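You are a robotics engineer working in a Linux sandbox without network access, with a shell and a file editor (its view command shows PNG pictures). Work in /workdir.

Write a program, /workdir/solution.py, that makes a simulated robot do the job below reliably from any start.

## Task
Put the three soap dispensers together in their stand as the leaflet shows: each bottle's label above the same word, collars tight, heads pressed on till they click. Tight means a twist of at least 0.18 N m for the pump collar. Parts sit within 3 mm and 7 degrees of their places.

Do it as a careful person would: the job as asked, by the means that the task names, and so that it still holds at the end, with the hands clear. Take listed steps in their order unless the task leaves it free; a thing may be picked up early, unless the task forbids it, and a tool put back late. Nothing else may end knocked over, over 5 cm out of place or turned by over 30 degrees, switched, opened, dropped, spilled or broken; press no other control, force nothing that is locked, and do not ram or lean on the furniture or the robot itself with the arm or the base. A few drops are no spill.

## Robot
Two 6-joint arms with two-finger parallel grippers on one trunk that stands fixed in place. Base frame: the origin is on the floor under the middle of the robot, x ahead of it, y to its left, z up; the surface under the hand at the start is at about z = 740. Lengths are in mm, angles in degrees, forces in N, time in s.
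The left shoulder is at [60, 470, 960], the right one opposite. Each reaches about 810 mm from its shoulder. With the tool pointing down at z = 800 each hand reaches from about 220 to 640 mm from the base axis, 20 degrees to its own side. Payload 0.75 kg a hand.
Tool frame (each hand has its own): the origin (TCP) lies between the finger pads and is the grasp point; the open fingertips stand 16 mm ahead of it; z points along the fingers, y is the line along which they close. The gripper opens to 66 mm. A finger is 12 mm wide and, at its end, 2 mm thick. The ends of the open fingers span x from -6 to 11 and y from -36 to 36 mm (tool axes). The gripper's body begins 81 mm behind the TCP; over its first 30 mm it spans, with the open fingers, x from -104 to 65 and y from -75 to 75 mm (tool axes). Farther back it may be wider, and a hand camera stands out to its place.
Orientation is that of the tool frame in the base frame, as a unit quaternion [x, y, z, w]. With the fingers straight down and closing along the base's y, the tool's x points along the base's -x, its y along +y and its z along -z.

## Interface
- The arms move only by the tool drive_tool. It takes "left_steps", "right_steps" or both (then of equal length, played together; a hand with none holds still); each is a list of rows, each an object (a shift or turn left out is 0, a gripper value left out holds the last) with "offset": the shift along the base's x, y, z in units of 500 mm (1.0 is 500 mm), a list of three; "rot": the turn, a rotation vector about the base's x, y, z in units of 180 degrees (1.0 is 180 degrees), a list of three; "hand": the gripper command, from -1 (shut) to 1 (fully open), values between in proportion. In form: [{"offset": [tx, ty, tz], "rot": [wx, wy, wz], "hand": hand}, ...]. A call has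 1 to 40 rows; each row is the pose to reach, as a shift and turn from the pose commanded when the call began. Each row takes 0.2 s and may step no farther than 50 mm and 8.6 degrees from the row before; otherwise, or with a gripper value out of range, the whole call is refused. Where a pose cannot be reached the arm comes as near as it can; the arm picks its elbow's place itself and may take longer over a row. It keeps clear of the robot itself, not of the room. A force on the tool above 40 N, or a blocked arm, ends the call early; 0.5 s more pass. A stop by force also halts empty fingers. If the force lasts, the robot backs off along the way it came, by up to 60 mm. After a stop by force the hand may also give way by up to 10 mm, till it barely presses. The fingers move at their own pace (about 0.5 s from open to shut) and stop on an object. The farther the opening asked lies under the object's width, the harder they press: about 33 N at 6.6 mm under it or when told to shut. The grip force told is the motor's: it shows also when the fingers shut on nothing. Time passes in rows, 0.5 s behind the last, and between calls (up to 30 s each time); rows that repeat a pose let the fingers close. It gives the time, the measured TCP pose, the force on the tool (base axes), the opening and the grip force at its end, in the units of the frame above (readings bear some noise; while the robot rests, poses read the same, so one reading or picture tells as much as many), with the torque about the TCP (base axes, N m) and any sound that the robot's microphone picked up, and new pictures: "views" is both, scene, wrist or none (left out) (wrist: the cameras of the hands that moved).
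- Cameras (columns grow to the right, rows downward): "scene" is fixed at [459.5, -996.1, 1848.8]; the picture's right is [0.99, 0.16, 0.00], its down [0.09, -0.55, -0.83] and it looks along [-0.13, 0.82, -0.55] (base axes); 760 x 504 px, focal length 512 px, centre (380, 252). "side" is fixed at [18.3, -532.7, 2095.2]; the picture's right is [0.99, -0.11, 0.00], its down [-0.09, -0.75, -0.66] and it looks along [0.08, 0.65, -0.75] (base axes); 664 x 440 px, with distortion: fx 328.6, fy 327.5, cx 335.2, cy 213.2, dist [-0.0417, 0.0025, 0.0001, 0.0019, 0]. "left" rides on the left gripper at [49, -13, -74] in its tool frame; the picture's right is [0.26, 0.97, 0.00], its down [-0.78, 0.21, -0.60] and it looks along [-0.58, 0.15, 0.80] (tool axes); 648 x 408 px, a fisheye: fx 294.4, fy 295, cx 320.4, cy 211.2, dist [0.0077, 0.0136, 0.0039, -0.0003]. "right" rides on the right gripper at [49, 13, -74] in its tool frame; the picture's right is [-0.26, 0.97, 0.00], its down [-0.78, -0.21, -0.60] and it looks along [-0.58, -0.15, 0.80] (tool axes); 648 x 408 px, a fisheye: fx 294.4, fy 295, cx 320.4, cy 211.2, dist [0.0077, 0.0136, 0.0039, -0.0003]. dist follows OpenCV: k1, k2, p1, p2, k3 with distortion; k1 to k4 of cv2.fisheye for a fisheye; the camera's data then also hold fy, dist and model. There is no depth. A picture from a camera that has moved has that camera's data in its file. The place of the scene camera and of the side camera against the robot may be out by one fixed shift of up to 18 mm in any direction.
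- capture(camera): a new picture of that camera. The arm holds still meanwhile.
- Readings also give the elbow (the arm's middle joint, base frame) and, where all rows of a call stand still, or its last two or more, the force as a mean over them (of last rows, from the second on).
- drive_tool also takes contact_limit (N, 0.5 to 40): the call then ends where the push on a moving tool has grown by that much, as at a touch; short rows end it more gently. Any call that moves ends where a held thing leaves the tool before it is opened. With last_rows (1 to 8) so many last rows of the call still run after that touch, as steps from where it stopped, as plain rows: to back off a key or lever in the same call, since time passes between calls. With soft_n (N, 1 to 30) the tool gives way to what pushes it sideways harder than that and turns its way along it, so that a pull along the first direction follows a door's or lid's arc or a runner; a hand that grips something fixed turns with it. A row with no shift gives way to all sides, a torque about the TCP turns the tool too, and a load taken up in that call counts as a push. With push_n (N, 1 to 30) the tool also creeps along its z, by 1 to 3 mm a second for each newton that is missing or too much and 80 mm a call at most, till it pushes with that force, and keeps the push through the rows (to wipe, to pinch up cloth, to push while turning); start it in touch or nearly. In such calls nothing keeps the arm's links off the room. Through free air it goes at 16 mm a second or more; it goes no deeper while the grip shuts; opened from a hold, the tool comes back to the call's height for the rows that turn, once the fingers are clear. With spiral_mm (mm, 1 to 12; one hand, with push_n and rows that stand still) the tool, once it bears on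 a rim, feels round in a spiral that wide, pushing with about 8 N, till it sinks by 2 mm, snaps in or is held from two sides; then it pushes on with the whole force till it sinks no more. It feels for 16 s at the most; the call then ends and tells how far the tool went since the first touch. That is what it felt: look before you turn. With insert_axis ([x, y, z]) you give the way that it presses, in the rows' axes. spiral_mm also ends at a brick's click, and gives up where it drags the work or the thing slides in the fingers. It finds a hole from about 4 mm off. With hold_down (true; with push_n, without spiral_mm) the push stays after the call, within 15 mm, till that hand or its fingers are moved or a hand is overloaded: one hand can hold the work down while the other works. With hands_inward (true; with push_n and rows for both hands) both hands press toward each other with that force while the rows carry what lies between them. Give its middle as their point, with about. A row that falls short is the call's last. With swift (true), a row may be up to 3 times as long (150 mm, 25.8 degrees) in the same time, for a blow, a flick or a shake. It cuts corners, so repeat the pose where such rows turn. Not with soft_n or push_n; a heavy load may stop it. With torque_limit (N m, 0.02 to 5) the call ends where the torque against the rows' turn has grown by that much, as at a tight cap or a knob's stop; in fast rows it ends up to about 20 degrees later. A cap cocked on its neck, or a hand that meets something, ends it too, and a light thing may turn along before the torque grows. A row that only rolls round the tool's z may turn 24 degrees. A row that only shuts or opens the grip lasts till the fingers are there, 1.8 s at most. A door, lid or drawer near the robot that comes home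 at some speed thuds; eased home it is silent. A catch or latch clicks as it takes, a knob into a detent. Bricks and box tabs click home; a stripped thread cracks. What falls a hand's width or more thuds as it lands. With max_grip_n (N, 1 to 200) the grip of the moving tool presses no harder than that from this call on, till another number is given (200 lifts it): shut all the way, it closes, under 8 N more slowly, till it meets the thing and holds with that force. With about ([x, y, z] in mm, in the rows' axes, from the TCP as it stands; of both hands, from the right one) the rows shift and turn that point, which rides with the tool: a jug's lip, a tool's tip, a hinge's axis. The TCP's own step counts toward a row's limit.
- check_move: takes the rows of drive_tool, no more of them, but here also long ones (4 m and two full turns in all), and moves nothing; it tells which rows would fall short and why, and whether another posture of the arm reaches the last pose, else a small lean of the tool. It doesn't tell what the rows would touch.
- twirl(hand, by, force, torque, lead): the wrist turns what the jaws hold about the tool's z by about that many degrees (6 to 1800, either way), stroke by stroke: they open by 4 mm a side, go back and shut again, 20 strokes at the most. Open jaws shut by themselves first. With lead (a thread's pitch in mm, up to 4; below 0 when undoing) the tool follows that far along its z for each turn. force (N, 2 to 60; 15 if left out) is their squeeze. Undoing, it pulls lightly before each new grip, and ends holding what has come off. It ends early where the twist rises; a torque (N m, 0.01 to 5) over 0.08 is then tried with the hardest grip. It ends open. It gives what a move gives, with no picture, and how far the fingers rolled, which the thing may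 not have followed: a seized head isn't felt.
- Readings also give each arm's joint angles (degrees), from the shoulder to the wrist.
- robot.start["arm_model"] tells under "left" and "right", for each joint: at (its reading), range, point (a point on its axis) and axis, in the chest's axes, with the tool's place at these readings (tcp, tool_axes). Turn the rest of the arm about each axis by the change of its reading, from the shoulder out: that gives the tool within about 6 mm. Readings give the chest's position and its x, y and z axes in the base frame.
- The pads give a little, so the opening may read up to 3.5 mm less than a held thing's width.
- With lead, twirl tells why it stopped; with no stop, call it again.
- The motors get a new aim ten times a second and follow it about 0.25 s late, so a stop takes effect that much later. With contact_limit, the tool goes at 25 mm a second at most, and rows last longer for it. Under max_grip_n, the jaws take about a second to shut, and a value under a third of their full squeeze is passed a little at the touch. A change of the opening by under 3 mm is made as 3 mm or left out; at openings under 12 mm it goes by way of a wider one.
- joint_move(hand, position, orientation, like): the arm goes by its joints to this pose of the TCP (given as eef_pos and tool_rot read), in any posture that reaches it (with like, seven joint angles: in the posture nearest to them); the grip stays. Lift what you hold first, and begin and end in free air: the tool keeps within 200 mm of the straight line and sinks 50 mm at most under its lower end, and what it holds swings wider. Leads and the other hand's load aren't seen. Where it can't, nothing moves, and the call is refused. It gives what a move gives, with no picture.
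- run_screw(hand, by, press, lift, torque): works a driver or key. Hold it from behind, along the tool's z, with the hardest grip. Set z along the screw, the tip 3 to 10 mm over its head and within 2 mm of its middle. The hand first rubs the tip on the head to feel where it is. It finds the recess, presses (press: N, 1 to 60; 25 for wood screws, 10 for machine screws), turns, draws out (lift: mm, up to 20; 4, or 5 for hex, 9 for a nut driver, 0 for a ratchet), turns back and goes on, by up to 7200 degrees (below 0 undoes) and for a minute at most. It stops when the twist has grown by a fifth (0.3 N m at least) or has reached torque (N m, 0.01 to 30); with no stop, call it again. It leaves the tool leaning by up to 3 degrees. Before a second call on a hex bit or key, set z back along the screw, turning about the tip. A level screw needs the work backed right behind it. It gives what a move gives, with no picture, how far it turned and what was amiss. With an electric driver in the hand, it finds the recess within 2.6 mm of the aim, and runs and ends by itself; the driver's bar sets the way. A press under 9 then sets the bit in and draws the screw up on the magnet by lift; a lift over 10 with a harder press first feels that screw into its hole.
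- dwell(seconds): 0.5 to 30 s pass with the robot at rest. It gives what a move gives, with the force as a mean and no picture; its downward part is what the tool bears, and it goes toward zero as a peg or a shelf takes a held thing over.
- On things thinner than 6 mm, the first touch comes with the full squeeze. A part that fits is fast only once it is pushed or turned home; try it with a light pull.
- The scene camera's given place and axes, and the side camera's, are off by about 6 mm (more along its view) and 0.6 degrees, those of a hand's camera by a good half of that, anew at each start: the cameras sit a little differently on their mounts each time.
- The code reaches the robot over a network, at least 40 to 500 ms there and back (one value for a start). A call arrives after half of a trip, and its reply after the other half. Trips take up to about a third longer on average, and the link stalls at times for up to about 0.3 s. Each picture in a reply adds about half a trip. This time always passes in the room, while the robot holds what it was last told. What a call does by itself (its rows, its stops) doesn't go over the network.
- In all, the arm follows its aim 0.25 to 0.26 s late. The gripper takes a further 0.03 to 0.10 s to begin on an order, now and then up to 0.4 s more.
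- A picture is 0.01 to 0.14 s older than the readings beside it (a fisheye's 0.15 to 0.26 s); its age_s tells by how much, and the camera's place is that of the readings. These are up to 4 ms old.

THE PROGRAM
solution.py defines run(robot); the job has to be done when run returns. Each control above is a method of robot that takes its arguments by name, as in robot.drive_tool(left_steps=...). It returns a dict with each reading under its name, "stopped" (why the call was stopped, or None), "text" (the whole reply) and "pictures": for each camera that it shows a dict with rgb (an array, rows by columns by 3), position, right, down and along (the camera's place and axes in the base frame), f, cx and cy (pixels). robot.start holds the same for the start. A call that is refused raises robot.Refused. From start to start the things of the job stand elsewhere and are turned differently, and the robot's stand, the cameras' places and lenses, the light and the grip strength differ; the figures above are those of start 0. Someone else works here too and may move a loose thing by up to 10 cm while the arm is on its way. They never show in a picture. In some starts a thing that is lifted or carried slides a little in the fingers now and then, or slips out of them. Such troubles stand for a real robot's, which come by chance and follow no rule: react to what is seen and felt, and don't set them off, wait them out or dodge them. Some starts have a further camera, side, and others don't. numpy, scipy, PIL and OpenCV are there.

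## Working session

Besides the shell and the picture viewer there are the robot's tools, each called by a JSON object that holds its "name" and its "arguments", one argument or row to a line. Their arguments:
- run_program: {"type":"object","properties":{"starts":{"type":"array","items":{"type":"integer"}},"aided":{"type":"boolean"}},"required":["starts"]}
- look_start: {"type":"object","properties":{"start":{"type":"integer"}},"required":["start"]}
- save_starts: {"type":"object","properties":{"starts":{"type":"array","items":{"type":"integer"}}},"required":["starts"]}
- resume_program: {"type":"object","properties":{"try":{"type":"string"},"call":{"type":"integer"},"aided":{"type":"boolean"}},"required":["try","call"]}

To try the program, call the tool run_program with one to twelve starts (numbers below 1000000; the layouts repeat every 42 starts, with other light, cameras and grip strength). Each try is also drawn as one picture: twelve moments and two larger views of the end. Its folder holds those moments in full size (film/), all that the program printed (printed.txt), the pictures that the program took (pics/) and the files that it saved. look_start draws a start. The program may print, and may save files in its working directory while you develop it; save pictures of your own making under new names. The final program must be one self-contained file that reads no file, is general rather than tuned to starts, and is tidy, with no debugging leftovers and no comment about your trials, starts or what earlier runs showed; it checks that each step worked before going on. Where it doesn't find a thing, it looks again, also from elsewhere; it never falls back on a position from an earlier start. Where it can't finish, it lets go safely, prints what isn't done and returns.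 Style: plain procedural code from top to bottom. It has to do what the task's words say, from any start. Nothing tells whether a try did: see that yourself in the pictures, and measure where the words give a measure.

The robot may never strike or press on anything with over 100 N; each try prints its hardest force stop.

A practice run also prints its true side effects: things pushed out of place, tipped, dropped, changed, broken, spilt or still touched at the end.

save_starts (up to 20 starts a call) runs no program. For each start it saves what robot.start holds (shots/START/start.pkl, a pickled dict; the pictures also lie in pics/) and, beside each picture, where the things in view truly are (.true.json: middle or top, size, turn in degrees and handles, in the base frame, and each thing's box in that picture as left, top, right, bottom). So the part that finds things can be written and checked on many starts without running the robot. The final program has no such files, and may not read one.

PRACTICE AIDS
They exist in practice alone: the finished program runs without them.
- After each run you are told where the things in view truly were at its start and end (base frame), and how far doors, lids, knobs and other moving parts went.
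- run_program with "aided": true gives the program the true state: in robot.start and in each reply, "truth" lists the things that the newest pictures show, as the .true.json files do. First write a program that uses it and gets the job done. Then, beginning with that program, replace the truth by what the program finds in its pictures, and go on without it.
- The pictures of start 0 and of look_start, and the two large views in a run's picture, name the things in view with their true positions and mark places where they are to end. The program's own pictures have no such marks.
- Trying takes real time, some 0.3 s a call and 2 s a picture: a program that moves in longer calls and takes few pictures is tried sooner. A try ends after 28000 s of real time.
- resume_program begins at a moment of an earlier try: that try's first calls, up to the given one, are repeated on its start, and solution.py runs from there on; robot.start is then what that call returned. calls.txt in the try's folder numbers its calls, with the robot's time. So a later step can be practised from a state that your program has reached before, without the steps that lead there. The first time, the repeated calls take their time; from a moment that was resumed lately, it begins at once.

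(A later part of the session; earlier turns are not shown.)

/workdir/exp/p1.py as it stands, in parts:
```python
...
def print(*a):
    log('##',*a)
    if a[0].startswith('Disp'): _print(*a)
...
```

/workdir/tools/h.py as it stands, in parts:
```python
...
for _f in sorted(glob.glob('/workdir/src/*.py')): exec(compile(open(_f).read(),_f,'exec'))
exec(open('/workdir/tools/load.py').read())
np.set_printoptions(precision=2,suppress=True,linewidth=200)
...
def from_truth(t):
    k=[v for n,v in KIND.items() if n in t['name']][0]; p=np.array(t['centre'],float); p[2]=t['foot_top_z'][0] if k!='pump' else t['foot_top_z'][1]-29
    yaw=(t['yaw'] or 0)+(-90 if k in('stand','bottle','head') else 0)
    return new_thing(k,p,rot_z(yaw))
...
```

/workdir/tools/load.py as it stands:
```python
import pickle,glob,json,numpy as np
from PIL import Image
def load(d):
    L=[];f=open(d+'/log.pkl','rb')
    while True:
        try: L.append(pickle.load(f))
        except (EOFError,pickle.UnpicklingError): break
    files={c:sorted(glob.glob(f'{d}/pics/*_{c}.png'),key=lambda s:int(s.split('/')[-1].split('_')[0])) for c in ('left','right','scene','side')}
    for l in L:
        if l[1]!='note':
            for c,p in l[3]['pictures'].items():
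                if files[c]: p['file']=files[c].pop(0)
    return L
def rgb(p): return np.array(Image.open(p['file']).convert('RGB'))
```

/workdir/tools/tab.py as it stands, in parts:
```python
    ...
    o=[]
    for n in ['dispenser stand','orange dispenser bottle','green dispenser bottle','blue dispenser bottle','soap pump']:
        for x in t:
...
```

```bash
cd /workdir; sed -n 255,300p runs/023_start1218/dev.txt | cut -c1-210
```

```text
274 749s     grip 32.2 True
275 753s     turn 690 twist 0.00 32.2 [-1.  -0.1  0.3] 
281 761s     grip 32.9 True
282 762s     turn 695 twist 0.04 32.9 [ 1.2  2.2 -4.3] 
283 769s   ! ['stopped in row 23 (right hand): the torque grew by the amount asked; the commanded pose is now the measured one']
283 769s     turn 737 twist -0.06 32.9 [ 2.5  1.3 -4.3] STOP
284 770s     turn 737 twist 0.13 32.9 [ 2.6  1.1 -4.6] 
285 771s     turn 738 twist 0.25 32.9 [ 2.6  1.2 -4.6] 
286 772s     turn 740 twist 0.20 32.9 [ 2.3  1.  -4.6] 
287 772s     turn 742 twist 0.17 32.6 [ 2.4  0.9 -4.6] 
288 773s     turn 745 twist 0.14 32.6 [ 2.5  1.  -4.7] 
289 774s     turn 748 twist 0.05 32.4 [ 2.6  0.8 -4.7] 
295 782s     grip 32.4 True
296 783s     turn 751 twist 0.34 32.2 [ 1.2  3.6 -3. ] 
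297 794s   ! ['stopped in row 36 (right hand): the held thing left the tool; the commanded pose is now the measured one']
297 794s     turn 823 twist -0.07 0.0 [11.4 -2.1 -1.5] STOP
298 795s     turn 824 twist 0.06 0.0 [11.7 -2.4 -1.5] 
299 796s     turn 826 twist 0.00 0.0 [11.9 -2.4 -1.5] 
300 797s     turn 828 twist -0.03 0.0 [12.4 -1.8 -1.4] 
301 798s     turn 831 twist 0.03 0.0 [12.5 -2.1 -1. ] 
302 798s     turn 832 twist 0.06 0.0 [12.4 -2.2 -1.1] 
303 800s     turn 834 twist 0.08 0.0 [12.5 -2.3 -1.2] 
309 807s     grip 0.0 False
312 811s     tighten collar d [ 4.1 -8.8 -1.4] [0. 0. 0.] s0.33/113 ('T', [313, -159], 141.0, 10, [864.0, 889.0])
312 811s ## Trying again, as the collar has not come tight.
312 811s TIGHTEN collar [ 326.7 -136.   868.8] yaw 167 tilt 0 ('T', [313, -159], 141.0, 10, [864.0, 889.0]) s0.63
313 813s     tighten collar d [-0.3 -6.6  0. ] [0. 0. 0.] s0.26/134 ('T', [313, -159], 141.0, 10, [864.0, 889.0])
313 813s ## Trying again, as the collar does not show where it was.
315 821s looked [ 326.69 -136.03  885.75] [('right', 157), ('right', 156)]
315 821s     inspect collar d [-0.3  0.2 -1.9] [0. 0. 0.] s0.20/269 ('T', [313, -159], 141.0, 10, [864.0, 889.0])
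315 821s     inspect collar d [ 1.   1.6 -2.1] [ 5.9 -5.8 -0. ] s0.23/258 ('T', [313, -159], 141.0, 10, [864.0, 889.0])
315 821s     inspect collar d [ 2.2 -2.2 -0.7] [  0.7 -20.2  -1.3] s0.30/257 ('T', [313, -159], 141.0, 10, [864.0, 889.0])
317 828s looked [ 326.69 -136.03  885.75] [('right', 157), ('right', 157)]
317 828s     inspect collar d [ 0.6  1.3 -0.9] [0. 0. 0.] s0.21/543 ('T', [313, -159], 141.0, 10, [864.0, 889.0])
317 828s     inspect collar d [-0.3  0.2 -0.6] [-2.3  3.6 -0. ] s0.23/546 ('T', [313, -159], 141.0, 10, [864.0, 889.0])
317 828s     inspect collar d [ 3.9 -0.9  2.9] [-11.3  -8.   -0.2] s0.25/559 ('T', [313, -159], 141.0, 10, [864.0, 889.0])
317 828s ## Trying again, as the collar is not on its seat.
317 828s LOOK AGAIN [array([ 329.38, -135.12,  880.42])]
321 850s looked [ 329.38 -135.12  750.51] [('right', 277), ('right', 276), ('left', 285)]
321 850s pose [ 277.5 -205. ] ['collar'] 2 collar [ 263.1 -205.6  750.5] yaw -18 tilt 0 merit 0.45 score 0.27
321 850s pose [ 260. -100.] ['collar'] 2 - merit 0.00 score 0.00
321 850s pose [ 260. -100.] ['collar'] 2 - merit 0.00 score 0.00
321 850s pose [ 505.  -427.5] ['collar'] 2 collar [ 506.  -417.5  737. ] yaw 0 tilt 0 merit 0.31 score 0.21
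321 850s pose [ 265. -170.] ['collar'] 2 - merit 0.00 score 0.00
321 850s pose [ 265. -170.] ['collar'] 2 - merit 0.00 score 0.00
321 850s pose [ 267.5 -322.5] ['collar'] 2 - merit 0.00 score 0.00
```

```bash
cd /workdir; for s in 1247 1249 1226; do echo == $s; grep -n "PULL\|haul\|passed its\|##" runs/023_start$s/dev.txt | head -44| cut -c1-150 | sed 's/the force on the tool passed.*//'; done
```

```text
== 1247
42:29 176s PULL stand [550.4 206.5 751.8] yaw 25 tilt 0 ('T', [556, 207], 115.0, 0, [752.0, 786.0]) s0.62 to stand [500.  206.5 751.8] yaw 25 tilt 0
46:33 189s     haul [-0.6  0.3 -7.3] [-0.2  0.5  0.5] [ 2. -1. 10.] 38.1 F [ 15. -10. -20.]
47:34 191s   ! ['stopped in row 5 (left hand): 
48:34 191s     haul [ -3.8  -1.3 -11.3] [ 0.2  0.7 -0.5] [ 1. -1. 13.] 38.4 F [ 4. -3. -3.]
51:37 197s PULL stand [547.4 206.4 752.4] yaw 25 tilt 0 ('T', [553, 207], 115.0, 0, [752.0, 786.0]) s0.61 to stand [500.9 206.4 752.4] yaw 25 tilt 0
55:41 206s     haul [-1.6  0.9 -9.3] [0.1 0.7 0.7] [ 1.  0. 10.] 38.1 F [ 26. -19. -20.]
56:42 208s     haul [-1.4  0.6 -8.7] [0.1 0.5 0.9] [ 3. -2. 14.] 38.1 F [ 20. -13. -22.]
57:43 209s   ! ['stopped in row 3 (left hand): 
58:43 209s     haul [  3.1  -0.6 -11. ] [0.4 0.7 0.2] [-6. -1. 16.] 38.1 F [ 2. -1. -1.]
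61:46 215s PULL stand [544.8 207.1 752.2] yaw 25 tilt 0 ('T', [549, 207], 115.0, 0, [752.0, 786.0]) s0.59 to stand [500.6 207.1 752.2] yaw 25 tilt 0
65:50 224s   ! ['stopped in row 8 (left hand): 
66:50 224s     haul [ -0.2   2.1 -11. ] [0.5 0.6 0.8] [ 3.  2. 10.] 38.1 F [10. -6.  1.]
69:53 230s PULL stand [545.2 210.2 752.5] yaw 26 tilt 0 ('T', [551, 211], 116.0, 0, [752.0, 786.0]) s0.60 to stand [499.1 210.2 752.5] yaw 26 tilt 0
73:57 240s   ! ['stopped in row 7 (left hand): 
74:57 240s     haul [-1.6  1.  -8.4] [0.3 0.6 0.2] [ 1. -1. 10.] 38.1 F [ 7. -5. -1.]
77:60 246s PULL stand [543.5 211.9 752.3] yaw 26 tilt 0 ('T', [549, 212], 116.0, 0, [752.0, 786.0]) s0.61 to stand [499.1 211.9 752.3] yaw 26 tilt 0
81:66 257s   ! ['stopped in row 7 (left hand): 
82:66 257s     haul [-2.2  0.7 -8.5] [ 0.3  0.5 -0.1] [ 0. -0. 10.] 38.1 F [ 8. -6.  0.]
85:69 263s PULL stand [542.4 213.6 752.2] yaw 25 tilt 0 ('T', [547, 214], 115.0, 0, [752.0, 786.0]) s0.59 to stand [499.7 213.6 752.2] yaw 25 tilt 0
89:73 272s     haul [-0.1  1.  -6.1] [0.1 0.2 0.5] [ 1.  1. 10.] 38.1 F [  5.  -3. -20.]
90:74 274s     haul [-2.1  0.4 -6.3] [0.1 0.5 0.6] [ 0. -2. 12.] 38.1 F [ 26. -18. -19.]
91:75 275s   ! ['stopped in row 3 (left hand): 
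92:75 275s     haul [ 3.  -0.4 -8.3] [0.3 0.6 0.1] [-5. -1. 15.] 38.1 F [ 8. -6.  0.]
95:78 281s PULL stand [538.5 213.9 752.3] yaw 25 tilt 0 ('T', [544, 214], 115.0, 0, [752.0, 786.0]) s0.61 to stand [499.7 213.9 752.3] yaw 25 tilt 0
99:82 290s     haul [-1.6  0.7 -8.3] [0.2 0.6 0.3] [ 0.  0. 10.] 38.1 F [ 18. -12. -20.]
100:83 292s   ! ['stopped in row 7 (left hand): 
101:83 292s     haul [-1.5  0.4 -9. ] [0.2 0.3 0.3] [ 3. -1. 13.] 38.1 F [ 7. -5. -1.]
108:90 311s ## Trying again, as a move ended early: stopped in row 6 (left hand): the held thing left the tool; the commanded pose is now the measured
110:93 315s ## Trying again, as the bottle has left the hand.
121:103 345s PULL stand [536.9 215.2 753.1] yaw 25 tilt 0 ('T', [543, 215], 116.0, 0, [752.0, 786.0]) s0.60 to stand [499.2 215.2 753.1] yaw 25 tilt 0
125:110 362s   ! ['stopped in row 8 (left hand): 
126:110 362s     haul [-1.4 -1.1 -9.9] [ 0.3  0.5 -0.1] [ 2.  2. 10.] 38.1 F [ 7. -4. -1.]
129:113 368s PULL stand [536.9 215.4 752.3] yaw 25 tilt 0 ('T', [542, 216], 116.0, 0, [752.0, 786.0]) s0.61 to stand [499.3 215.4 752.3] yaw 25 tilt 0
133:117 377s     haul [-1.9  1.1 -8.8] [0.  0.5 0.8] [ 1. -1. 10.] 38.1 F [ 11.  -7. -20.]
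134:118 379s     haul [ 0.7 -0.5 -4.6] [-0.1  0.1  1.1] [ 3. -2. 14.] 38.1 F [  9.  -6. -21.]
135:119 381s   ! ['stopped in row 5 (left hand): 
136:119 381s     haul [ -0.7  -1.4 -10.6] [0.4 0.9 0.2] [-8.  0. 15.] 38.1 F [ 5. -4. -0.]
175:172 514s PULL stand [530.5 214.9 752.3] yaw 26 tilt 0 ('T', [536, 215], 116.0, 0, [752.0, 786.0]) s0.61 to stand [320.5 -48.  752.3] yaw 1 tilt 0
179:177 529s     haul [ 0.8  7.  -0.2] [0.3 0.7 3.4] [-11.  -0.   0.] 38.4 F [16. -6. -5.]
180:178 531s     haul [3.2 7.5 0. ] [0.  0.6 2.7] [-11.  -6.   0.] 38.4 F [16. -4. -6.]
181:179 533s     haul [ 3.6  6.3 -0. ] [-0.1  0.4  3.6] [-11. -11.   0.] 38.1 F [15. -2. -7.]
182:180 535s     haul [4.6 4.2 0.1] [-0.2  0.2  3.5] [-11. -14.   0.] 38.1 F [12. -1. -7.]
183:181 537s     haul [-0.3  1.2  0.2] [-0.1  0.4  1.7] [-10. -16.   0.] 38.1 F [-7. 15.  2.]
184:182 539s     haul [3.1 0.3 0.3] [-0.4  0.2  1.2] [ -7. -17.  -0.] 38.1 F [-6. 17.  1.]
== 1249
27:19 115s PULL stand [513.9 -70.8 752.2] yaw 91 tilt 0 ('T', [512, -76], -179.0, 1, [750.0, 786.0]) s0.59 to stand [456.5 -70.8 752.2] yaw 91 tilt 0
31:23 129s     haul [-1.6  0.5 -9.5] [-0.2 -0.   0.4] [ 2.  1. 10.] 38.2 F [  6.   4. -20.]
32:24 131s     haul [ 1.6 -0.3 -5.2] [-0.4 -1.   0.9] [ 3. -1. 14.] 38.2 F [ 21.  14. -22.]
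33:25 133s   ! ['stopped in row 4 (right hand): 
34:25 133s     haul [  8.5  -3.9 -10.6] [-0.7  0.5 -0.1] [-11.   0.  16.] 38.2 F [-22. -11.  -2.]
37:28 140s PULL stand [513.  -74.8 751.7] yaw 91 tilt 0 ('T', [513, -79], -179.0, 1, [750.0, 786.0]) s0.59 to stand [456.8 -74.8 751.7] yaw 91 tilt 0
41:32 151s   ! ['stopped in row 7 (right hand): 
42:32 151s     haul [-0.5 -1.  -9.1] [-0.2  0.4 -0. ] [-0. -0. 10.] 38.2 F [-15.  -8.  -1.]
45:35 158s PULL stand [511.7 -75.7 751.6] yaw 90 tilt 0 ('T', [511, -80], -179.0, 1, [750.0, 786.0]) s0.57 to stand [457.  -75.7 751.6] yaw 90 tilt 0
49:39 169s     haul [-0.6 -0.7 -8.8] [-0.6  0.   0.2] [ 0.  1. 10.] 38.2 F [ 25.  15. -22.]
50:40 171s   ! ['stopped in row 6 (right hand): 
51:40 171s     haul [-0.7 -2.1 -9.9] [-0.8  0.6 -0.3] [ 1.  1. 14.] 38.2 F [-13.  -8.  -1.]
54:43 178s PULL stand [510.5 -77.1 751.5] yaw 90 tilt 0 ('T', [510, -82], 180.0, 1, [750.0, 786.0]) s0.57 to stand [456.9 -77.1 751.5] yaw 90 tilt 0
58:47 189s     haul [-0.2 -1.6 -8.5] [-0.4  0.3 -0.1] [-0.  0. 10.] 38.2 F [ 19.  10. -21.]
59:48 191s   ! ['stopped in row 7 (right hand): 
60:48 191s     haul [-0.6 -2.2 -8.2] [-0.5  0.5 -0.1] [ 0.  3. 13.] 38.2 F [-13.  -6.  -0.]
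63:51 198s PULL stand [509.3 -78.8 751.4] yaw 89 tilt 0 ('T', [509, -84], 179.0, 1, [750.0, 786.0]) s0.57 to stand [456.5 -78.8 751.4] yaw 89 tilt 0
67:55 209s   ! ['stopped in row 7 (right hand): 
68:55 209s     haul [ 0.1 -1.1 -8.9] [-0.3  0.2  0.3] [-0.  1. 10.] 38.2 F [-12.  -6.  -1.]
71:58 216s PULL stand [508.7 -78.3 751.1] yaw 90 tilt 0 ('T', [508, -84], 179.0, 1, [750.0, 786.0]) s0.58 to stand [456.9 -78.3 751.1] yaw 90 tilt 0
75:62 228s     haul [-1.2 -1.4 -7.3] [-0.3 -0.1  0.6] [-1.  2. 10.] 38.2 F [  4.   3. -19.]
76:63 230s     haul [ 0.5  0.9 -3.5] [-0.2 -1.   1.6] [ 2.  2. 13.] 38.2 F [ 13.   7. -20.]
77:64 231s   ! ['stopped in row 5 (right hand): 
78:64 231s     haul [ 2.7 -1.8 -7.3] [-0.1  0.2  1.1] [-11.  -1.  14.] 38.2 F [-19.  -9.   2.]
81:67 238s PULL stand [503.1 -79.8 752.2] yaw 91 tilt 0 ('T', [503, -85], -179.0, 0, [752.0, 786.0]) s0.59 to stand [456.5 -79.8 752.2] yaw 91 tilt 0
85:71 254s     haul [-1.5 -0.6 -9.4] [-0.4  0.5  0.6] [ 0. -0. 10.] 38.2 F [  7.   6. -22.]
86:72 256s     haul [ 1.2 -2.2 -7.2] [-0.4 -0.2  0.9] [ 3.  1. 14.] 38.2 F [ 14.  10. -20.]
87:73 257s   ! ['stopped in row 3 (right hand): 
88:73 257s     haul [ 8.7 -4.5 -9.4] [-0.6  0.3  0.2] [-11.   4.  16.] 38.2 F [-16. -10.  -2.]
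91:76 265s PULL stand [505.1 -84.8 752.8] yaw 91 tilt 0 ('T', [504, -91], -179.0, 0, [752.0, 786.0]) s0.60 to stand [456.6 -84.8 752.8] yaw 91 tilt 0
95:80 278s     haul [ -1.    0.4 -10.1] [-0.2 -0.1  0.2] [ 0. -2. 10.] 38.2 F [ 11.   9. -21.]
96:81 281s     haul [-0.9 -0.3 -9.7] [-0.6  0.1  0.1] [ 2. -1. 14.] 38.2 F [ 17.  10. -23.]
97:82 282s   ! ['stopped in row 3 (right hand): 
98:82 282s     haul [ 6.5 -0.8 -9.6] [-0.5  0.   0.1] [-8.  0. 16.] 38.2 F [-6. -3. -1.]
101:85 289s PULL stand [504.2 -87.1 752.5] yaw 91 tilt 0 ('T', [503, -92], -179.0, 0, [752.0, 786.0]) s0.60 to stand [456.6 -87.1 752.5] yaw 91 tilt 0
105:89 299s     haul [-0.5  0.  -8. ] [-0.   0.2  0.2] [-0. -1. 10.] 38.2 F [ 17.  12. -20.]
106:90 301s     haul [-1.4 -1.8 -8. ] [-0.6  0.4  0.5] [ 1. -0. 13.] 38.2 F [ 29.  16. -20.]
107:91 302s   ! ['stopped in row 4 (right hand): 
108:91 302s     haul [ 5.8 -1.9 -7.8] [-0.3  0.3  0.6] [-7.  3. 16.] 38.2 F [-6. -3. -1.]
111:94 309s PULL stand [502.4 -89.9 752.4] yaw 92 tilt 0 ('T', [502, -95], -179.0, 0, [752.0, 786.0]) s0.59 to stand [456.3 -89.9 752.4] yaw 92 tilt 0
115:99 321s   ! ['stopped in row 6 (right hand): 
116:99 321s     haul [-0.3 -0.1 -8.1] [0.1 0.4 0.3] [ 0.  0. 10.] 38.2 F [-18. -10.  -2.]
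119:102 328s PULL stand [501.5 -89.8 752.3] yaw 92 tilt 0 ('T', [501, -95], -179.0, 0, [752.0, 786.0]) s0.59 to stand [456.4 -89.8 752.3] yaw 92 tilt 
123:106 338s     haul [ 0.3 -0.2 -8.4] [-0.5 -0.4  1.1] [ 1.  3. 10.] 38.2 F [ 28.  18. -22.]
== 1226
30:16 121s PULL stand [587.4 264.6 751.3] yaw 7 tilt 0 ('T', [595, 260], 97.0, 0, [752.0, 786.0]) s0.61 to stand [531.4 264.6 751.3] yaw 7 tilt 0
34:20 138s     haul [-0.8  0.2 -7.4] [-0.1  0.4  0.6] [ 2. -0. 10.] 38.1 F [  7.  -4. -21.]
35:21 140s     haul [-1.7  0.2 -7.8] [-0.   0.5  0.4] [ 1. -0. 13.] 38.1 F [ 24. -13. -20.]
36:22 142s   ! ['stopped in row 5 (left hand): 
37:22 142s     haul [ 4.  -0.  -9.3] [ 0.2  0.3 -0. ] [-8. -0. 16.] 38.1 F [-13.   8.  -3.]
40:25 148s PULL stand [583.9 264.7 751.8] yaw 7 tilt 0 ('T', [592, 260], 96.0, 0, [752.0, 786.0]) s0.60 to stand [531.8 264.7 751.8] yaw 7 tilt 0
43:26 152s ## Trying again, as the stand is no longer where it was.
79:67 287s PULL stand [530.4 272.3 751.3] yaw 9 tilt 0 ('T', [539, 269], 99.0, 0, [752.0, 786.0]) s0.58 to stand [314.6 -48.  751.3] yaw 0 tilt 0
83:71 299s     haul [0.  6.3 0.3] [0.2 0.4 3.4] [-11.  -1.   0.] 38.1 F [18. -4. -3.]
84:72 301s     haul [2.1 6.9 0.4] [-0.1  0.3  2.9] [-10.  -6.  -0.] 38.1 F [18. -2. -4.]
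85:73 303s     haul [3.  5.8 0.3] [-0.1  0.1  1.8] [-10. -11.  -0.] 38.1 F [15. -2. -5.]
86:74 305s     haul [ 2.3  2.7 -0. ] [-0.3  0.1  1.6] [ -9. -14.  -0.] 38.5 F [ 6.  1. -2.]
87:75 307s     haul [ 1.2  0.5 -0.3] [-0.3 -0.1  0.8] [ -8. -16.  -0.] 38.1 F [-5. 13.  2.]
88:76 310s     haul [ 0.8 -3.  -0.3] [-0.7 -0.1  0.9] [ -6. -17.  -0.] 38.1 F [-7. 14. -1.]
89:77 312s     haul [ 1.7 -2.9 -0.4] [-0.9 -0.3  0.7] [ -5. -17.  -0.] 38.5 F [-6. 15. -1.]
90:78 315s     haul [ 0.6 -3.9 -0.4] [-1.  -0.2  0.4] [ -5. -17.  -0.] 38.1 F [-9. 22. -1.]
394:438 1147s ## Dispenser 1: done
395:438 1147s ## Dispenser 2: done
396:438 1147s ## Dispenser 3: done
```

```bash
cd /workdir; for d in runs/01[5-9]_* runs/02[01]_*; do n=${d##*start}; k=$((n%42)); case $k in 8|21|29|31|10|32) echo "== $d layout $k"; grep -i "PULL stand\|haul\|passed its\|pull stand" $d/dev.txt | head -14 | cut -c1-170 | sed 's/the force on the tool passed.*//';; esac; done
```

```text
== runs/015_start428 layout 8
== runs/015_start449 layout 29
== runs/015_start452 layout 32
== runs/020_start1102 layout 10
22 125s PULL stand [506.  106.5 754.9] yaw -89 tilt 0 ('T', [511, 99], 0.0, 0, [752.0, 786.0]) s0.58 to stand [560.3 163.1 754.9] yaw -178 tilt 0
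23 131s     pull stand d [-0.5  0.3 -0.3] [-0.  -0.   0.4] s0.53/166 ('T', [511, 99], 0.0, 0, [752.0, 786.0])
26 137s     haul [-1.7  3.2 -1. ] [0.7 0.5 1.4] [1. 8. 0.] 19.0
27 139s     haul [-3.6 -0.4 -1. ] [0.6 0.5 3.1] [3. 6. 0.] 19.4
28 141s     haul [-1.6 -0.3 -1.1] [0.3 0.3 2.2] [6. 6. 1.] 20.0
29 143s     haul [ 4.   6.4 -0.9] [ 0.4 -0.   3.2] [8. 5. 1.] 19.8
30 144s     haul [ 7.3  9.4 -0.5] [-0.  -0.5  4.4] [8. 1. 2.] 19.8
31 146s     haul [ 6.3  9.6 -0.3] [-0.2 -0.3  4.9] [ 6. -3.  2.] 20.3
32 148s     haul [ 4.3  9.8 -0.3] [-0.3 -0.4  5.2] [ 4. -6.  2.] 21.0
33 150s     haul [ 3.6  9.3 -0.1] [-0.2 -0.2  5.3] [ 2. -7.  2.] 21.4
36 157s     pull stand d [8.7 3.7 0.9] [0.  0.  1.9] s0.32/308 ('T', [606, 170], -74.0, 0, [752.0, 786.0])
90 326s PULL stand [598.7 180.1 755.3] yaw -163 tilt 0 ('T', [606, 170], -74.0, 0, [752.0, 786.0]) s0.58 to stand [336.5 -48.  755.3] yaw -178 tilt 0
92 336s     pull stand d [ 0.1 -1.6 -0.2] [ 0.   0.  -0.2] s0.53/211 ('T', [606, 170], -74.0, 0, [752.0, 786.0])
95 343s     haul [ 3.8  9.3 -1. ] [-0.4  0.2  3.4] [-8. -0.  0.] 38.2
== runs/020_start1123 layout 31
37 163s PULL stand [514.4 -70.7 750.8] yaw 92 tilt 0 ('T', [512, -76], -179.0, 1, [750.0, 786.0]) s0.61 to stand [570.1 -13.2 750.8] yaw 0 tilt 0
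38 169s     pull stand d [-1.5 -1.4 -0.6] [ 0.   0.  -0.6] s0.54/267 ('T', [512, -76], -179.0, 1, [750.0, 786.0])
41 174s     haul [-0.7  0.1 -2. ] [-0.1 -0.3  0.8] [1. 8. 0.] 19.2
42 176s     haul [ 1.5  0.9 -1.9] [-0.2 -1.1  1.4] [3. 8. 1.] 19.2
43 177s     haul [3.  0.2 0.3] [-0.4 -1.9  2.3] [3. 7. 2.] 19.8
44 179s     haul [ 2.2 -0.3 -1.2] [-1.1 -2.   3.2] [3. 6. 1.] 20.5
45 181s     haul [ 0.7  0.7 -1.1] [-1.8 -1.8  4.2] [3. 5. 2.] 21.1
48 188s     pull stand d [11.3 13.  -0.2] [ 0.  -0.   6.9] s0.51/497 ('T', [561, -11], 136.0, 1, [749.0, 787.0])
48 188s PULL stand [560.5  -4.2 750.1] yaw 45 tilt 0 ('T', [561, -11], 136.0, 1, [749.0, 787.0]) s0.51 to stand [600.1  12.5 750.1] yaw 0 tilt 0
50 199s     pull stand d [ 0.6 -2.   0.9] [-0.  -0.   1.1] s0.48/128 ('T', [561, -11], 136.0, 1, [749.0, 787.0])
53 204s     haul [-4.1 -7.4 -0. ] [-1.1 -0.9  1.3] [5. 6. 0.] 19.8
54 205s     haul [3.7 2.8 0.1] [-0.1 -0.5  1.4] [7. 9. 0.] 19.2
55 206s     haul [0.3 0.7 0.2] [-0.7 -0.5  2.6] [ 7.  6. -0.] 19.8
56 207s     haul [3.  2.4 0.4] [-0.9 -0.7  2.2] [ 7.  5. -0.] 20.2
== runs/020_start1124 layout 32
36 178s PULL stand [418.9 198.7 751.8] yaw -86 tilt 0 ('T', [417, 202], 5.0, 0, [752.0, 786.0]) s0.68 to stand [474.9 147.1 751.8] yaw 0 tilt 0
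38 192s     pull stand d [-0.4  0.5 -0.8] [0. 0. 0.] s0.54/289 ('T', [417, 202], 5.0, 0, [752.0, 786.0])
41 197s     haul [ 1.5 -3.   0.1] [-0.1 -0.5 -1. ] [ 1. -8.  0.] 19.0
42 199s     haul [ 2.2 -1.6 -0.1] [-0.2 -1.1 -3.4] [ 2. -6. -0.] 19.1
43 201s     haul [ 1.1 -1.9 -1.5] [ 0.1 -1.1 -4.5] [ 2. -5. -0.] 19.5
44 202s     haul [-2.2 -3.7 -2. ] [ 0.3 -0.9 -4.3] [ 4. -3.  1.] 20.2
45 204s     haul [-4.7 -6.4 -1.9] [ 0.4 -0.5 -4.8] [6. 0. 1.] 20.3
46 206s     haul [-4.2 -4.8 -1.8] [ 0.5 -0.7 -4. ] [9. 4. 2.] 20.7
47 207s     haul [ 6.1  4.5 -1.4] [ 1.  -0.8 -2.1] [10.  5.  3.] 20.7
48 209s     haul [ 4.5  3.3 -1.2] [ 0.7 -0.7 -3.4] [8. 4. 3.] 20.8
51 216s     pull stand d [ 8.5 -0.6  0.4] [ 0.   0.  -3.7] s0.39/479 ('T', [504, 152], 79.0, 0, [752.0, 786.0])
84 315s PULL stand [505.2 149.3 750.6] yaw -11 tilt 0 ('T', [504, 152], 79.0, 0, [752.0, 786.0]) s0.63 to stand [332.6 -48.  750.6] yaw 0 tilt 0
85 319s     pull stand d [-0.9 -0.3  0.1] [ 0.  0. -0.] s0.63/221 ('T', [504, 152], 79.0, 0, [752.0, 786.0])
88 324s     haul [11.5 19.5 -1.3] [ 0.2 -0.1  1.3] [-5. -6.  0.] 38.2
== runs/021_start1163 layout 29
82 326s PULL stand [550.4 206.2 751.6] yaw 25 tilt 0 ('T', [556, 207], 115.0, 0, [752.0, 786.0]) s0.59 to stand [320.9 -48.  751.6] yaw 1 tilt 0
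83 332s     pull stand d [ 0.3 -0.1  0.6] [0. 0. 0.] s0.54/248 ('T', [556, 207], 115.0, 0, [752.0, 786.0])
87 339s     haul [ 5.3 11.4  1.3] [0.  0.3 3.6] [-10.  -4.   0.] 38.2
88 341s     haul [6.3 9.9 1.3] [-0.2  0.2  3.7] [-11. -11.  -1.] 38.2
89 343s     haul [6.2 8.1 1.3] [-0.2  0.6  4.3] [-13. -13.  -1.] 38.2
90 345s     haul [6.3 6.8 1.2] [-0.4  0.4  3.2] [-14. -14.  -2.] 38.2
91 348s     haul [10.2  9.9  1.2] [-0.2  0.2  3. ] [-12. -15.  -2.] 38.2
92 350s     haul [11.1  8.6  1. ] [-0.1  0.1  2.4] [-12. -15.  -3.] 38.2
93 352s     haul [12.2  7.9  1.1] [-0.1  0.2  2.1] [-11. -16.  -3.] 38.2
94 355s     haul [13.3  7.1  0.6] [-0.2  0.1  1.9] [-11. -16.  -3.] 38.2
97 362s     pull stand d [ 1.  -0.1  0.9] [ 0.  0. -0.] s0.58/407 ('T', [342, -41], 93.0, 0, [752.0, 786.0])
== runs/021_start1165 layout 31
28 139s PULL stand [513.5 -70.6 753. ] yaw 91 tilt 0 ('T', [512, -76], -179.0, 1, [750.0, 786.0]) s0.58 to stand [501.7  52.4 753. ] yaw 0 tilt 0
30 149s     pull stand d [-0.2 -1.7 -0.8] [0.  0.  0.6] s0.63/121 ('T', [512, -76], -179.0, 1, [750.0, 786.0])
36 158s     haul [15.4 11.1 -1.5] [ 0.6 -0.6  0.1] [-3. 11.  0.] 19.1
37 159s     haul [12.2  9.5 -1.4] [0.2 0.5 3.7] [-12.   5.   1.] 19.1
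38 161s     haul [13.   8.  -1.3] [0.2 0.6 5.7] [-9.  5.  1.] 19.1
39 162s     haul [12.9  6.4 -0.7] [0.2 0.4 5.9] [-6.  5.  2.] 19.8
40 164s     haul [10.8  5.1 -0.4] [0.1 0.  6.5] [-4.  5.  2.] 21.1
41 166s     haul [9.4 0.1 1.3] [ 0.  -0.7  6.9] [-0.  3.  2.] 22.1
42 168s     haul [ 7.5 -0.9  2.4] [ 0.1 -0.9  7.3] [1. 2. 2.] 23.4
43 169s     haul [ 6.  -1.6  1.7] [ 0.3 -0.9  7.9] [3. 0. 1.] 24.4
46 177s     pull stand d [ 4.2 -1.3  0.2] [0. 0. 4.] s0.21/281 ('T', [561, 60], 116.0, 3, [747.0, 789.0])
```

```bash
cd /workdir; cat > /tmp/b.py <<'E'
exec(open('/workdir/tools/load.py').read())
import sys
for d in sys.argv[1:]:
    L=[l for l in load(d) if l[1]!='note']; print(d); last={}
    for l in L:
        for t in l[3].get('truth') or []:
            if t['name'] in('dispenser board','dispenser stand','pump holder'):
                k=(t['centre'],t['yaw'],t['tilt'],t['foot_top_z'])
                if t['name'] not in last or np.abs(np.subtract(last[t['name']][0],k[0])).max()>(2.5 if 'stand' not in t['name'] else 12) or last[t['name']][3]!=k[3]: print('  ',l[0],t['name'],k); last[t['name']]=k
E
python /tmp/b.py runs/021_start1163 runs/021_start1165 runs/020_start1123 runs/023_start1249 runs/023_start1247 runs/022_start1207; grep -n "PULL\|haul" runs/023_start1249/dev.txt | tail -24 | cut -c1-150
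```

```text
runs/021_start1163
   0 dispenser stand ([556.0, 207.0, 769.0], 115.0, 0, [752.0, 786.0])
   87 dispenser stand ([522.0, 202.0, 769.0], 115.0, 0, [752.0, 786.0])
   88 dispenser stand ([483.0, 181.0, 769.0], 110.0, 0, [752.0, 786.0])
   89 dispenser stand ([448.0, 155.0, 769.0], 106.0, 0, [752.0, 786.0])
   90 dispenser stand ([416.0, 125.0, 769.0], 101.0, 0, [752.0, 786.0])
   91 dispenser stand ([393.0, 93.0, 769.0], 96.0, 0, [752.0, 786.0])
   92 dispenser stand ([373.0, 51.0, 769.0], 94.0, 0, [752.0, 786.0])
   93 dispenser stand ([356.0, 6.0, 769.0], 93.0, 0, [752.0, 786.0])
   94 dispenser stand ([342.0, -41.0, 769.0], 93.0, 0, [752.0, 786.0])
runs/021_start1165
   0 dispenser stand ([512.0, -76.0, 768.0], -179.0, 1, [750.0, 786.0])
   36 dispenser stand ([515.0, -52.0, 768.0], 169.0, 1, [750.0, 786.0])
   37 dispenser stand ([505.0, -30.0, 768.0], 162.0, 1, [750.0, 786.0])
   38 dispenser stand ([504.0, -10.0, 768.0], 154.0, 1, [749.0, 787.0])
   39 dispenser stand ([507.0, 9.0, 768.0], 145.0, 1, [749.0, 787.0])
   40 dispenser stand ([515.0, 29.0, 768.0], 139.0, 1, [749.0, 787.0])
   41 dispenser stand ([528.0, 41.0, 768.0], 132.0, 2, [748.0, 789.0])
   42 dispenser stand ([543.0, 53.0, 769.0], 124.0, 2, [747.0, 790.0])
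   43 dispenser stand ([560.0, 60.0, 768.0], 116.0, 3, [747.0, 789.0])
runs/020_start1123
   0 dispenser stand ([512.0, -76.0, 768.0], -179.0, 1, [750.0, 786.0])
   41 dispenser stand ([514.0, -61.0, 768.0], 171.0, 1, [750.0, 786.0])
   42 dispenser stand ([522.0, -45.0, 768.0], 162.0, 1, [750.0, 786.0])
   43 dispenser stand ([533.0, -32.0, 769.0], 153.0, 1, [749.0, 788.0])
   44 dispenser stand ([546.0, -20.0, 768.0], 145.0, 1, [749.0, 787.0])
   45 dispenser stand ([560.0, -11.0, 768.0], 136.0, 1, [749.0, 787.0])
   53 dispenser stand ([565.0, -7.0, 768.0], 133.0, 0, [750.0, 786.0])
   55 dispenser stand ([583.0, 8.0, 768.0], 124.0, 1, [750.0, 786.0])
   57 dispenser stand ([601.0, 14.0, 768.0], 116.0, 1, [750.0, 787.0])
   58 dispenser stand ([610.0, 16.0, 768.0], 111.0, 0, [750.0, 786.0])
   60 dispenser stand ([629.0, 15.0, 767.0], 102.0, 2, [748.0, 787.0])
   61 dispenser stand ([630.0, 15.0, 767.0], 102.0, 3, [746.0, 787.0])
   110 dispenser stand ([630.0, 15.0, 766.0], 102.0, 3, [745.0, 788.0])
runs/023_start1249
   0 dispenser stand ([512.0, -76.0, 768.0], -179.0, 1, [750.0, 786.0])
   23 dispenser stand ([511.0, -75.0, 769.0], -179.0, 0, [752.0, 786.0])
   24 dispenser stand ([515.0, -76.0, 772.0], -178.0, 1, [752.0, 792.0])
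   25 dispenser stand ([513.0, -79.0, 768.0], -179.0, 1, [750.0, 786.0])
   39 dispenser stand ([510.0, -81.0, 769.0], -179.0, 0, [752.0, 786.0])
   40 dispenser stand ([510.0, -82.0, 768.0], 180.0, 1, [750.0, 786.0])
   62 dispenser stand ([507.0, -85.0, 769.0], -180.0, 0, [752.0, 787.0])
   63 dispenser stand ([508.0, -83.0, 772.0], -179.0, 1, [752.0, 793.0])
   64 dispenser stand ([503.0, -85.0, 769.0], -179.0, 0, [752.0, 786.0])
   71 dispenser stand ([501.0, -87.0, 769.0], -179.0, 0, [752.0, 787.0])
   72 dispenser stand ([504.0, -89.0, 771.0], -178.0, 1, [752.0, 790.0])
   73 dispenser stand ([504.0, -91.0, 769.0], -179.0, 0, [752.0, 786.0])
   106 dispenser stand ([501.0, -95.0, 771.0], -178.0, 1, [752.0, 791.0])
   107 dispenser stand ([501.0, -98.0, 769.0], -179.0, 0, [752.0, 786.0])
   123 dispenser stand ([499.0, -98.0, 769.0], -178.0, 0, [752.0, 787.0])
   124 dispenser stand ([499.0, -98.0, 769.0], -178.0, 0, [752.0, 786.0])
   131 dispenser stand ([498.0, -100.0, 770.0], -177.0, 1, [752.0, 788.0])
   132 dispenser stand ([499.0, -100.0, 770.0], -177.0, 1, [752.0, 789.0])
   133 dispenser stand ([498.0, -102.0, 769.0], -178.0, 0, [752.0, 786.0])
   140 dispenser stand ([497.0, -102.0, 769.0], -178.0, 0, [752.0, 787.0])
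   141 dispenser stand ([499.0, -102.0, 772.0], -177.0, 1, [752.0, 791.0])
   142 dispenser stand ([497.0, -103.0, 769.0], -177.0, 0, [752.0, 786.0])
   169 dispenser stand ([494.0, -106.0, 769.0], -177.0, 0, [752.0, 787.0])
   170 dispenser stand ([494.0, -106.0, 769.0], -178.0, 0, [752.0, 786.0])
   178 dispenser stand ([492.0, -108.0, 770.0], -177.0, 1, [752.0, 787.0])
   179 dispenser stand ([492.0, -108.0, 769.0], -177.0, 0, [752.0, 786.0])
   186 dispenser stand ([490.0, -109.0, 770.0], -176.0, 1, [752.0, 788.0])
   187 dispenser stand ([491.0, -108.0, 771.0], -176.0, 1, [752.0, 789.0])
   188 dispenser stand ([490.0, -110.0, 769.0], -177.0, 0, [752.0, 786.0])
   218 dispenser stand ([487.0, -87.0, 769.0], 173.0, 0, [752.0, 786.0])
   219 dispenser stand ([480.0, -67.0, 769.0], 163.0, 0, [752.0, 786.0])
   220 dispenser stand ([471.0, -49.0, 769.0], 153.0, 0, [752.0, 786.0])
   221 dispenser stand ([471.0, -31.0, 769.0], 143.0, 0, [752.0, 786.0])
   222 dispenser stand ([474.0, -14.0, 769.0], 133.0, 0, [752.0, 786.0])
   223 dispenser stand ([483.0, 1.0, 769.0], 123.0, 0, [752.0, 786.0])
   225 dispenser stand ([507.0, 21.0, 769.0], 103.0, 0, [752.0, 786.0])
   255 dispenser stand ([473.0, 31.0, 769.0], 103.0, 0, [752.0, 786.0])
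   256 dispenser stand ([430.0, 27.0, 769.0], 100.0, 0, [752.0, 786.0])
   257 dispenser stand ([390.0, 18.0, 769.0], 98.0, 0, [752.0, 786.0])
   258 dispenser stand ([359.0, 10.0, 769.0], 94.0, 0, [752.0, 786.0])
   259 dispenser stand ([336.0, -3.0, 769.0], 92.0, 0, [752.0, 786.0])
   260 dispenser stand ([307.0, -24.0, 769.0], 88.0, 0, [752.0, 787.0])
   262 dispenser stand ([322.0, -46.0, 769.0], 90.0, 0, [752.0, 786.0])
runs/023_start1247
   0 dispenser stand ([556.0, 207.0, 769.0], 115.0, 0, [752.0, 786.0])
   16 dispenser board ([453.0, 179.0, 746.0], -89.0, 0, [740.0, 752.0])
   18 pump holder ([556.0, -110.0, 794.0], -89.0, 0, [752.0, 836.0])
   33 dispenser stand ([555.0, 208.0, 772.0], 116.0, 1, [753.0, 791.0])
   34 dispenser stand ([553.0, 207.0, 769.0], 115.0, 0, [752.0, 786.0])
   41 dispenser stand ([551.0, 208.0, 770.0], 115.0, 1, [752.0, 788.0])
   42 dispenser stand ([551.0, 208.0, 770.0], 116.0, 1, [752.0, 789.0])
   43 dispenser stand ([549.0, 207.0, 769.0], 115.0, 0, [752.0, 786.0])
   73 dispenser stand ([547.0, 215.0, 770.0], 116.0, 1, [752.0, 789.0])
   74 dispenser stand ([545.0, 215.0, 770.0], 116.0, 1, [752.0, 788.0])
   75 dispenser stand ([544.0, 214.0, 769.0], 115.0, 0, [752.0, 786.0])
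   82 dispenser stand ([543.0, 216.0, 769.0], 116.0, 0, [752.0, 787.0])
   83 dispenser stand ([543.0, 215.0, 769.0], 116.0, 0, [752.0, 786.0])
   117 dispenser stand ([540.0, 217.0, 770.0], 116.0, 0, [752.0, 788.0])
   118 dispenser stand ([543.0, 216.0, 774.0], 117.0, 1, [755.0, 793.0])
   119 dispenser stand ([536.0, 215.0, 769.0], 116.0, 0, [752.0, 786.0])
   177 dispenser stand ([489.0, 222.0, 769.0], 115.0, 0, [752.0, 786.0])
   178 dispenser stand ([445.0, 214.0, 769.0], 110.0, 0, [752.0, 786.0])
   179 dispenser stand ([406.0, 197.0, 769.0], 106.0, 0, [752.0, 786.0])
   180 dispenser stand ([377.0, 168.0, 769.0], 101.0, 0, [752.0, 786.0])
   181 dispenser stand ([349.0, 125.0, 769.0], 95.0, 0, [752.0, 786.0])
   182 dispenser stand ([339.0, 74.0, 769.0], 92.0, 0, [752.0, 786.0])
   183 dispenser stand ([334.0, 16.0, 769.0], 92.0, 0, [752.0, 786.0])
   184 dispenser stand ([332.0, -48.0, 769.0], 92.0, 0, [752.0, 786.0])
runs/022_start1207
   0 dispenser stand ([512.0, -76.0, 768.0], -179.0, 1, [750.0, 786.0])
   58 dispenser stand ([505.0, -86.0, 768.0], 179.0, 0, [751.0, 786.0])
   60 dispenser stand ([504.0, -86.0, 768.0], 179.0, 1, [750.0, 786.0])
   67 dispenser stand ([503.0, -89.0, 769.0], 179.0, 0, [752.0, 786.0])
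   78 dispenser stand ([495.0, -93.0, 771.0], 179.0, 1, [753.0, 790.0])
   79 dispenser stand ([494.0, -95.0, 769.0], 179.0, 0, [752.0, 786.0])
   122 dispenser stand ([488.0, -75.0, 769.0], 168.0, 0, [752.0, 786.0])
   123 dispenser stand ([481.0, -56.0, 769.0], 158.0, 0, [752.0, 786.0])
   124 dispenser stand ([477.0, -41.0, 769.0], 150.0, 0, [752.0, 786.0])
   125 dispenser stand ([477.0, -24.0, 769.0], 140.0, 0, [752.0, 786.0])
   126 dispenser stand ([481.0, -11.0, 769.0], 133.0, 0, [752.0, 786.0])
   127 dispenser stand ([488.0, 3.0, 769.0], 123.0, 0, [752.0, 786.0])
   129 dispenser stand ([512.0, 20.0, 769.0], 105.0, 0, [752.0, 786.0])
   189 dispenser stand ([477.0, 32.0, 769.0], 105.0, 0, [752.0, 786.0])
   190 dispenser stand ([436.0, 29.0, 769.0], 102.0, 0, [752.0, 786.0])
   191 dispenser stand ([395.0, 19.0, 769.0], 99.0, 0, [752.0, 786.0])
   192 dispenser stand ([362.0, 10.0, 769.0], 96.0, 0, [752.0, 786.0])
   193 dispenser stand ([338.0, -4.0, 769.0], 93.0, 0, [752.0, 786.0])
   194 dispenser stand ([313.0, -22.0, 769.0], 89.0, 0, [752.0, 786.0])
   196 dispenser stand ([316.0, -51.0, 769.0], 89.0, 0, [752.0, 786.0])
194:178 506s     haul [-1.5 -1.5 -9.9] [-0.4  0.3  0.7] [ 0.  2. 10.] 38.2 F [  5.   4. -22.]
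196:179 508s     haul [ -1.6  -2.1 -10.4] [-0.6  0.3  0.6] [ 3.  3. 14.] 38.2 F [-14.  -7.  -3.]
199:182 515s PULL stand [ 492.4 -102.5  752.1] yaw 94 tilt 0 ('T', [492, -108], -177.0, 0, [752.0, 786.0]) s0.61 to stand [ 455.2 -102.5  752.1] yaw 9
203:186 525s     haul [-0.9 -1.1 -7.8] [-0.7  0.2  0.7] [-0.  1. 10.] 38.2 F [  3.   2. -20.]
204:187 527s     haul [-0.2 -0.2 -6.8] [-0.4 -0.2  0.9] [ 2.  2. 13.] 38.2 F [ 24.  15. -19.]
206:188 529s     haul [ 4.6 -2.  -8.7] [-0.5  0.3  0.3] [-7.  1. 16.] 38.2 F [-11.  -7.  -1.]
225:212 597s PULL stand [ 491.  -104.3  752.1] yaw 94 tilt 0 ('T', [490, -110], -177.0, 0, [752.0, 786.0]) s0.60 to stand [476.3  21.  752.1] yaw 0 ti
229:218 614s     haul [10.1  8.2 -1.2] [ 0.7 -0.1  1. ] [-3. 10.  0.] 19.1 F [ 16. -20.  -6.]
230:219 616s     haul [12.2  9.7 -1.1] [0.7 0.7 2.2] [-9.  7.  0.] 19.1 F [ 14. -15.  -6.]
231:220 618s     haul [ 8.   8.3 -1.1] [0.7 1.2 3.2] [-9.  5.  1.] 19.4 F [ 15. -14.  -8.]
232:221 620s     haul [ 8.1  7.5 -0.9] [0.8 1.  3.9] [-5.  5.  1.] 19.4 F [ 14. -13.  -8.]
233:222 622s     haul [ 8.   6.8 -0.4] [1.2 0.8 4.3] [-2.  4.  2.] 19.8 F [-7.  7. -0.]
234:223 623s     haul [ 7.9  4.4 -0.2] [1.  0.4 4.3] [1. 3. 2.] 20.2 F [-10.   8.  -0.]
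235:224 625s     haul [7.7 1.9 0.1] [ 1.  -0.3  4.4] [2. 1. 2.] 20.9 F [-13.   8.   0.]
236:225 627s     haul [ 5.6 -0.2  0.3] [ 1.  -0.7  4.4] [ 4. -1.  2.] 21.2 F [-17.  10.   0.]
257:251 697s PULL stand [507.8  23.4 751.4] yaw 13 tilt 0 ('T', [507, 22], 103.0, 0, [752.0, 786.0]) s0.53 to stand [317.9 -48.  751.4] yaw 0 tilt 0
261:255 711s     haul [ 7.1  8.9 -1.2] [-0.1  0.5  3. ] [-11.  -0.   0.] 38.2 F [ 17. -15.  -5.]
262:256 714s     haul [ 6.8  6.7 -1.4] [-0.3  0.6  2.2] [-14.  -6.   0.] 38.2 F [ 15. -13.  -8.]
263:257 716s     haul [ 3.7  2.  -1.4] [-0.7  0.6  2.1] [-16.  -9.   1.] 38.2 F [ 14. -11.  -8.]
264:258 718s     haul [ 1.5  0.6 -1.6] [-0.8  0.5  1.2] [-17.  -9.   2.] 38.2 F [ 13. -12.  -9.]
265:259 719s     haul [-3.  -2.3 -1.5] [-0.6  0.6  1.3] [-16. -12.   2.] 38.2 F [ 11. -13. -11.]
266:260 720s     haul [-17.3  -9.2  -1.2] [-0.5  0.7 -2.4] [-12. -15.   3.] 38.2 F [-6. 16. -6.]
267:261 721s     haul [-2.  -3.6 -0.6] [ 0.1 -0.  -2.1] [10. -8.  3.] 38.2 F [-8. 16. -6.]
268:262 723s     haul [ 3.6  1.6 -1.6] [-0.4 -0.2  0.1] [  1. -12.   4.] 38.2 F [-7. 18. -6.]
```

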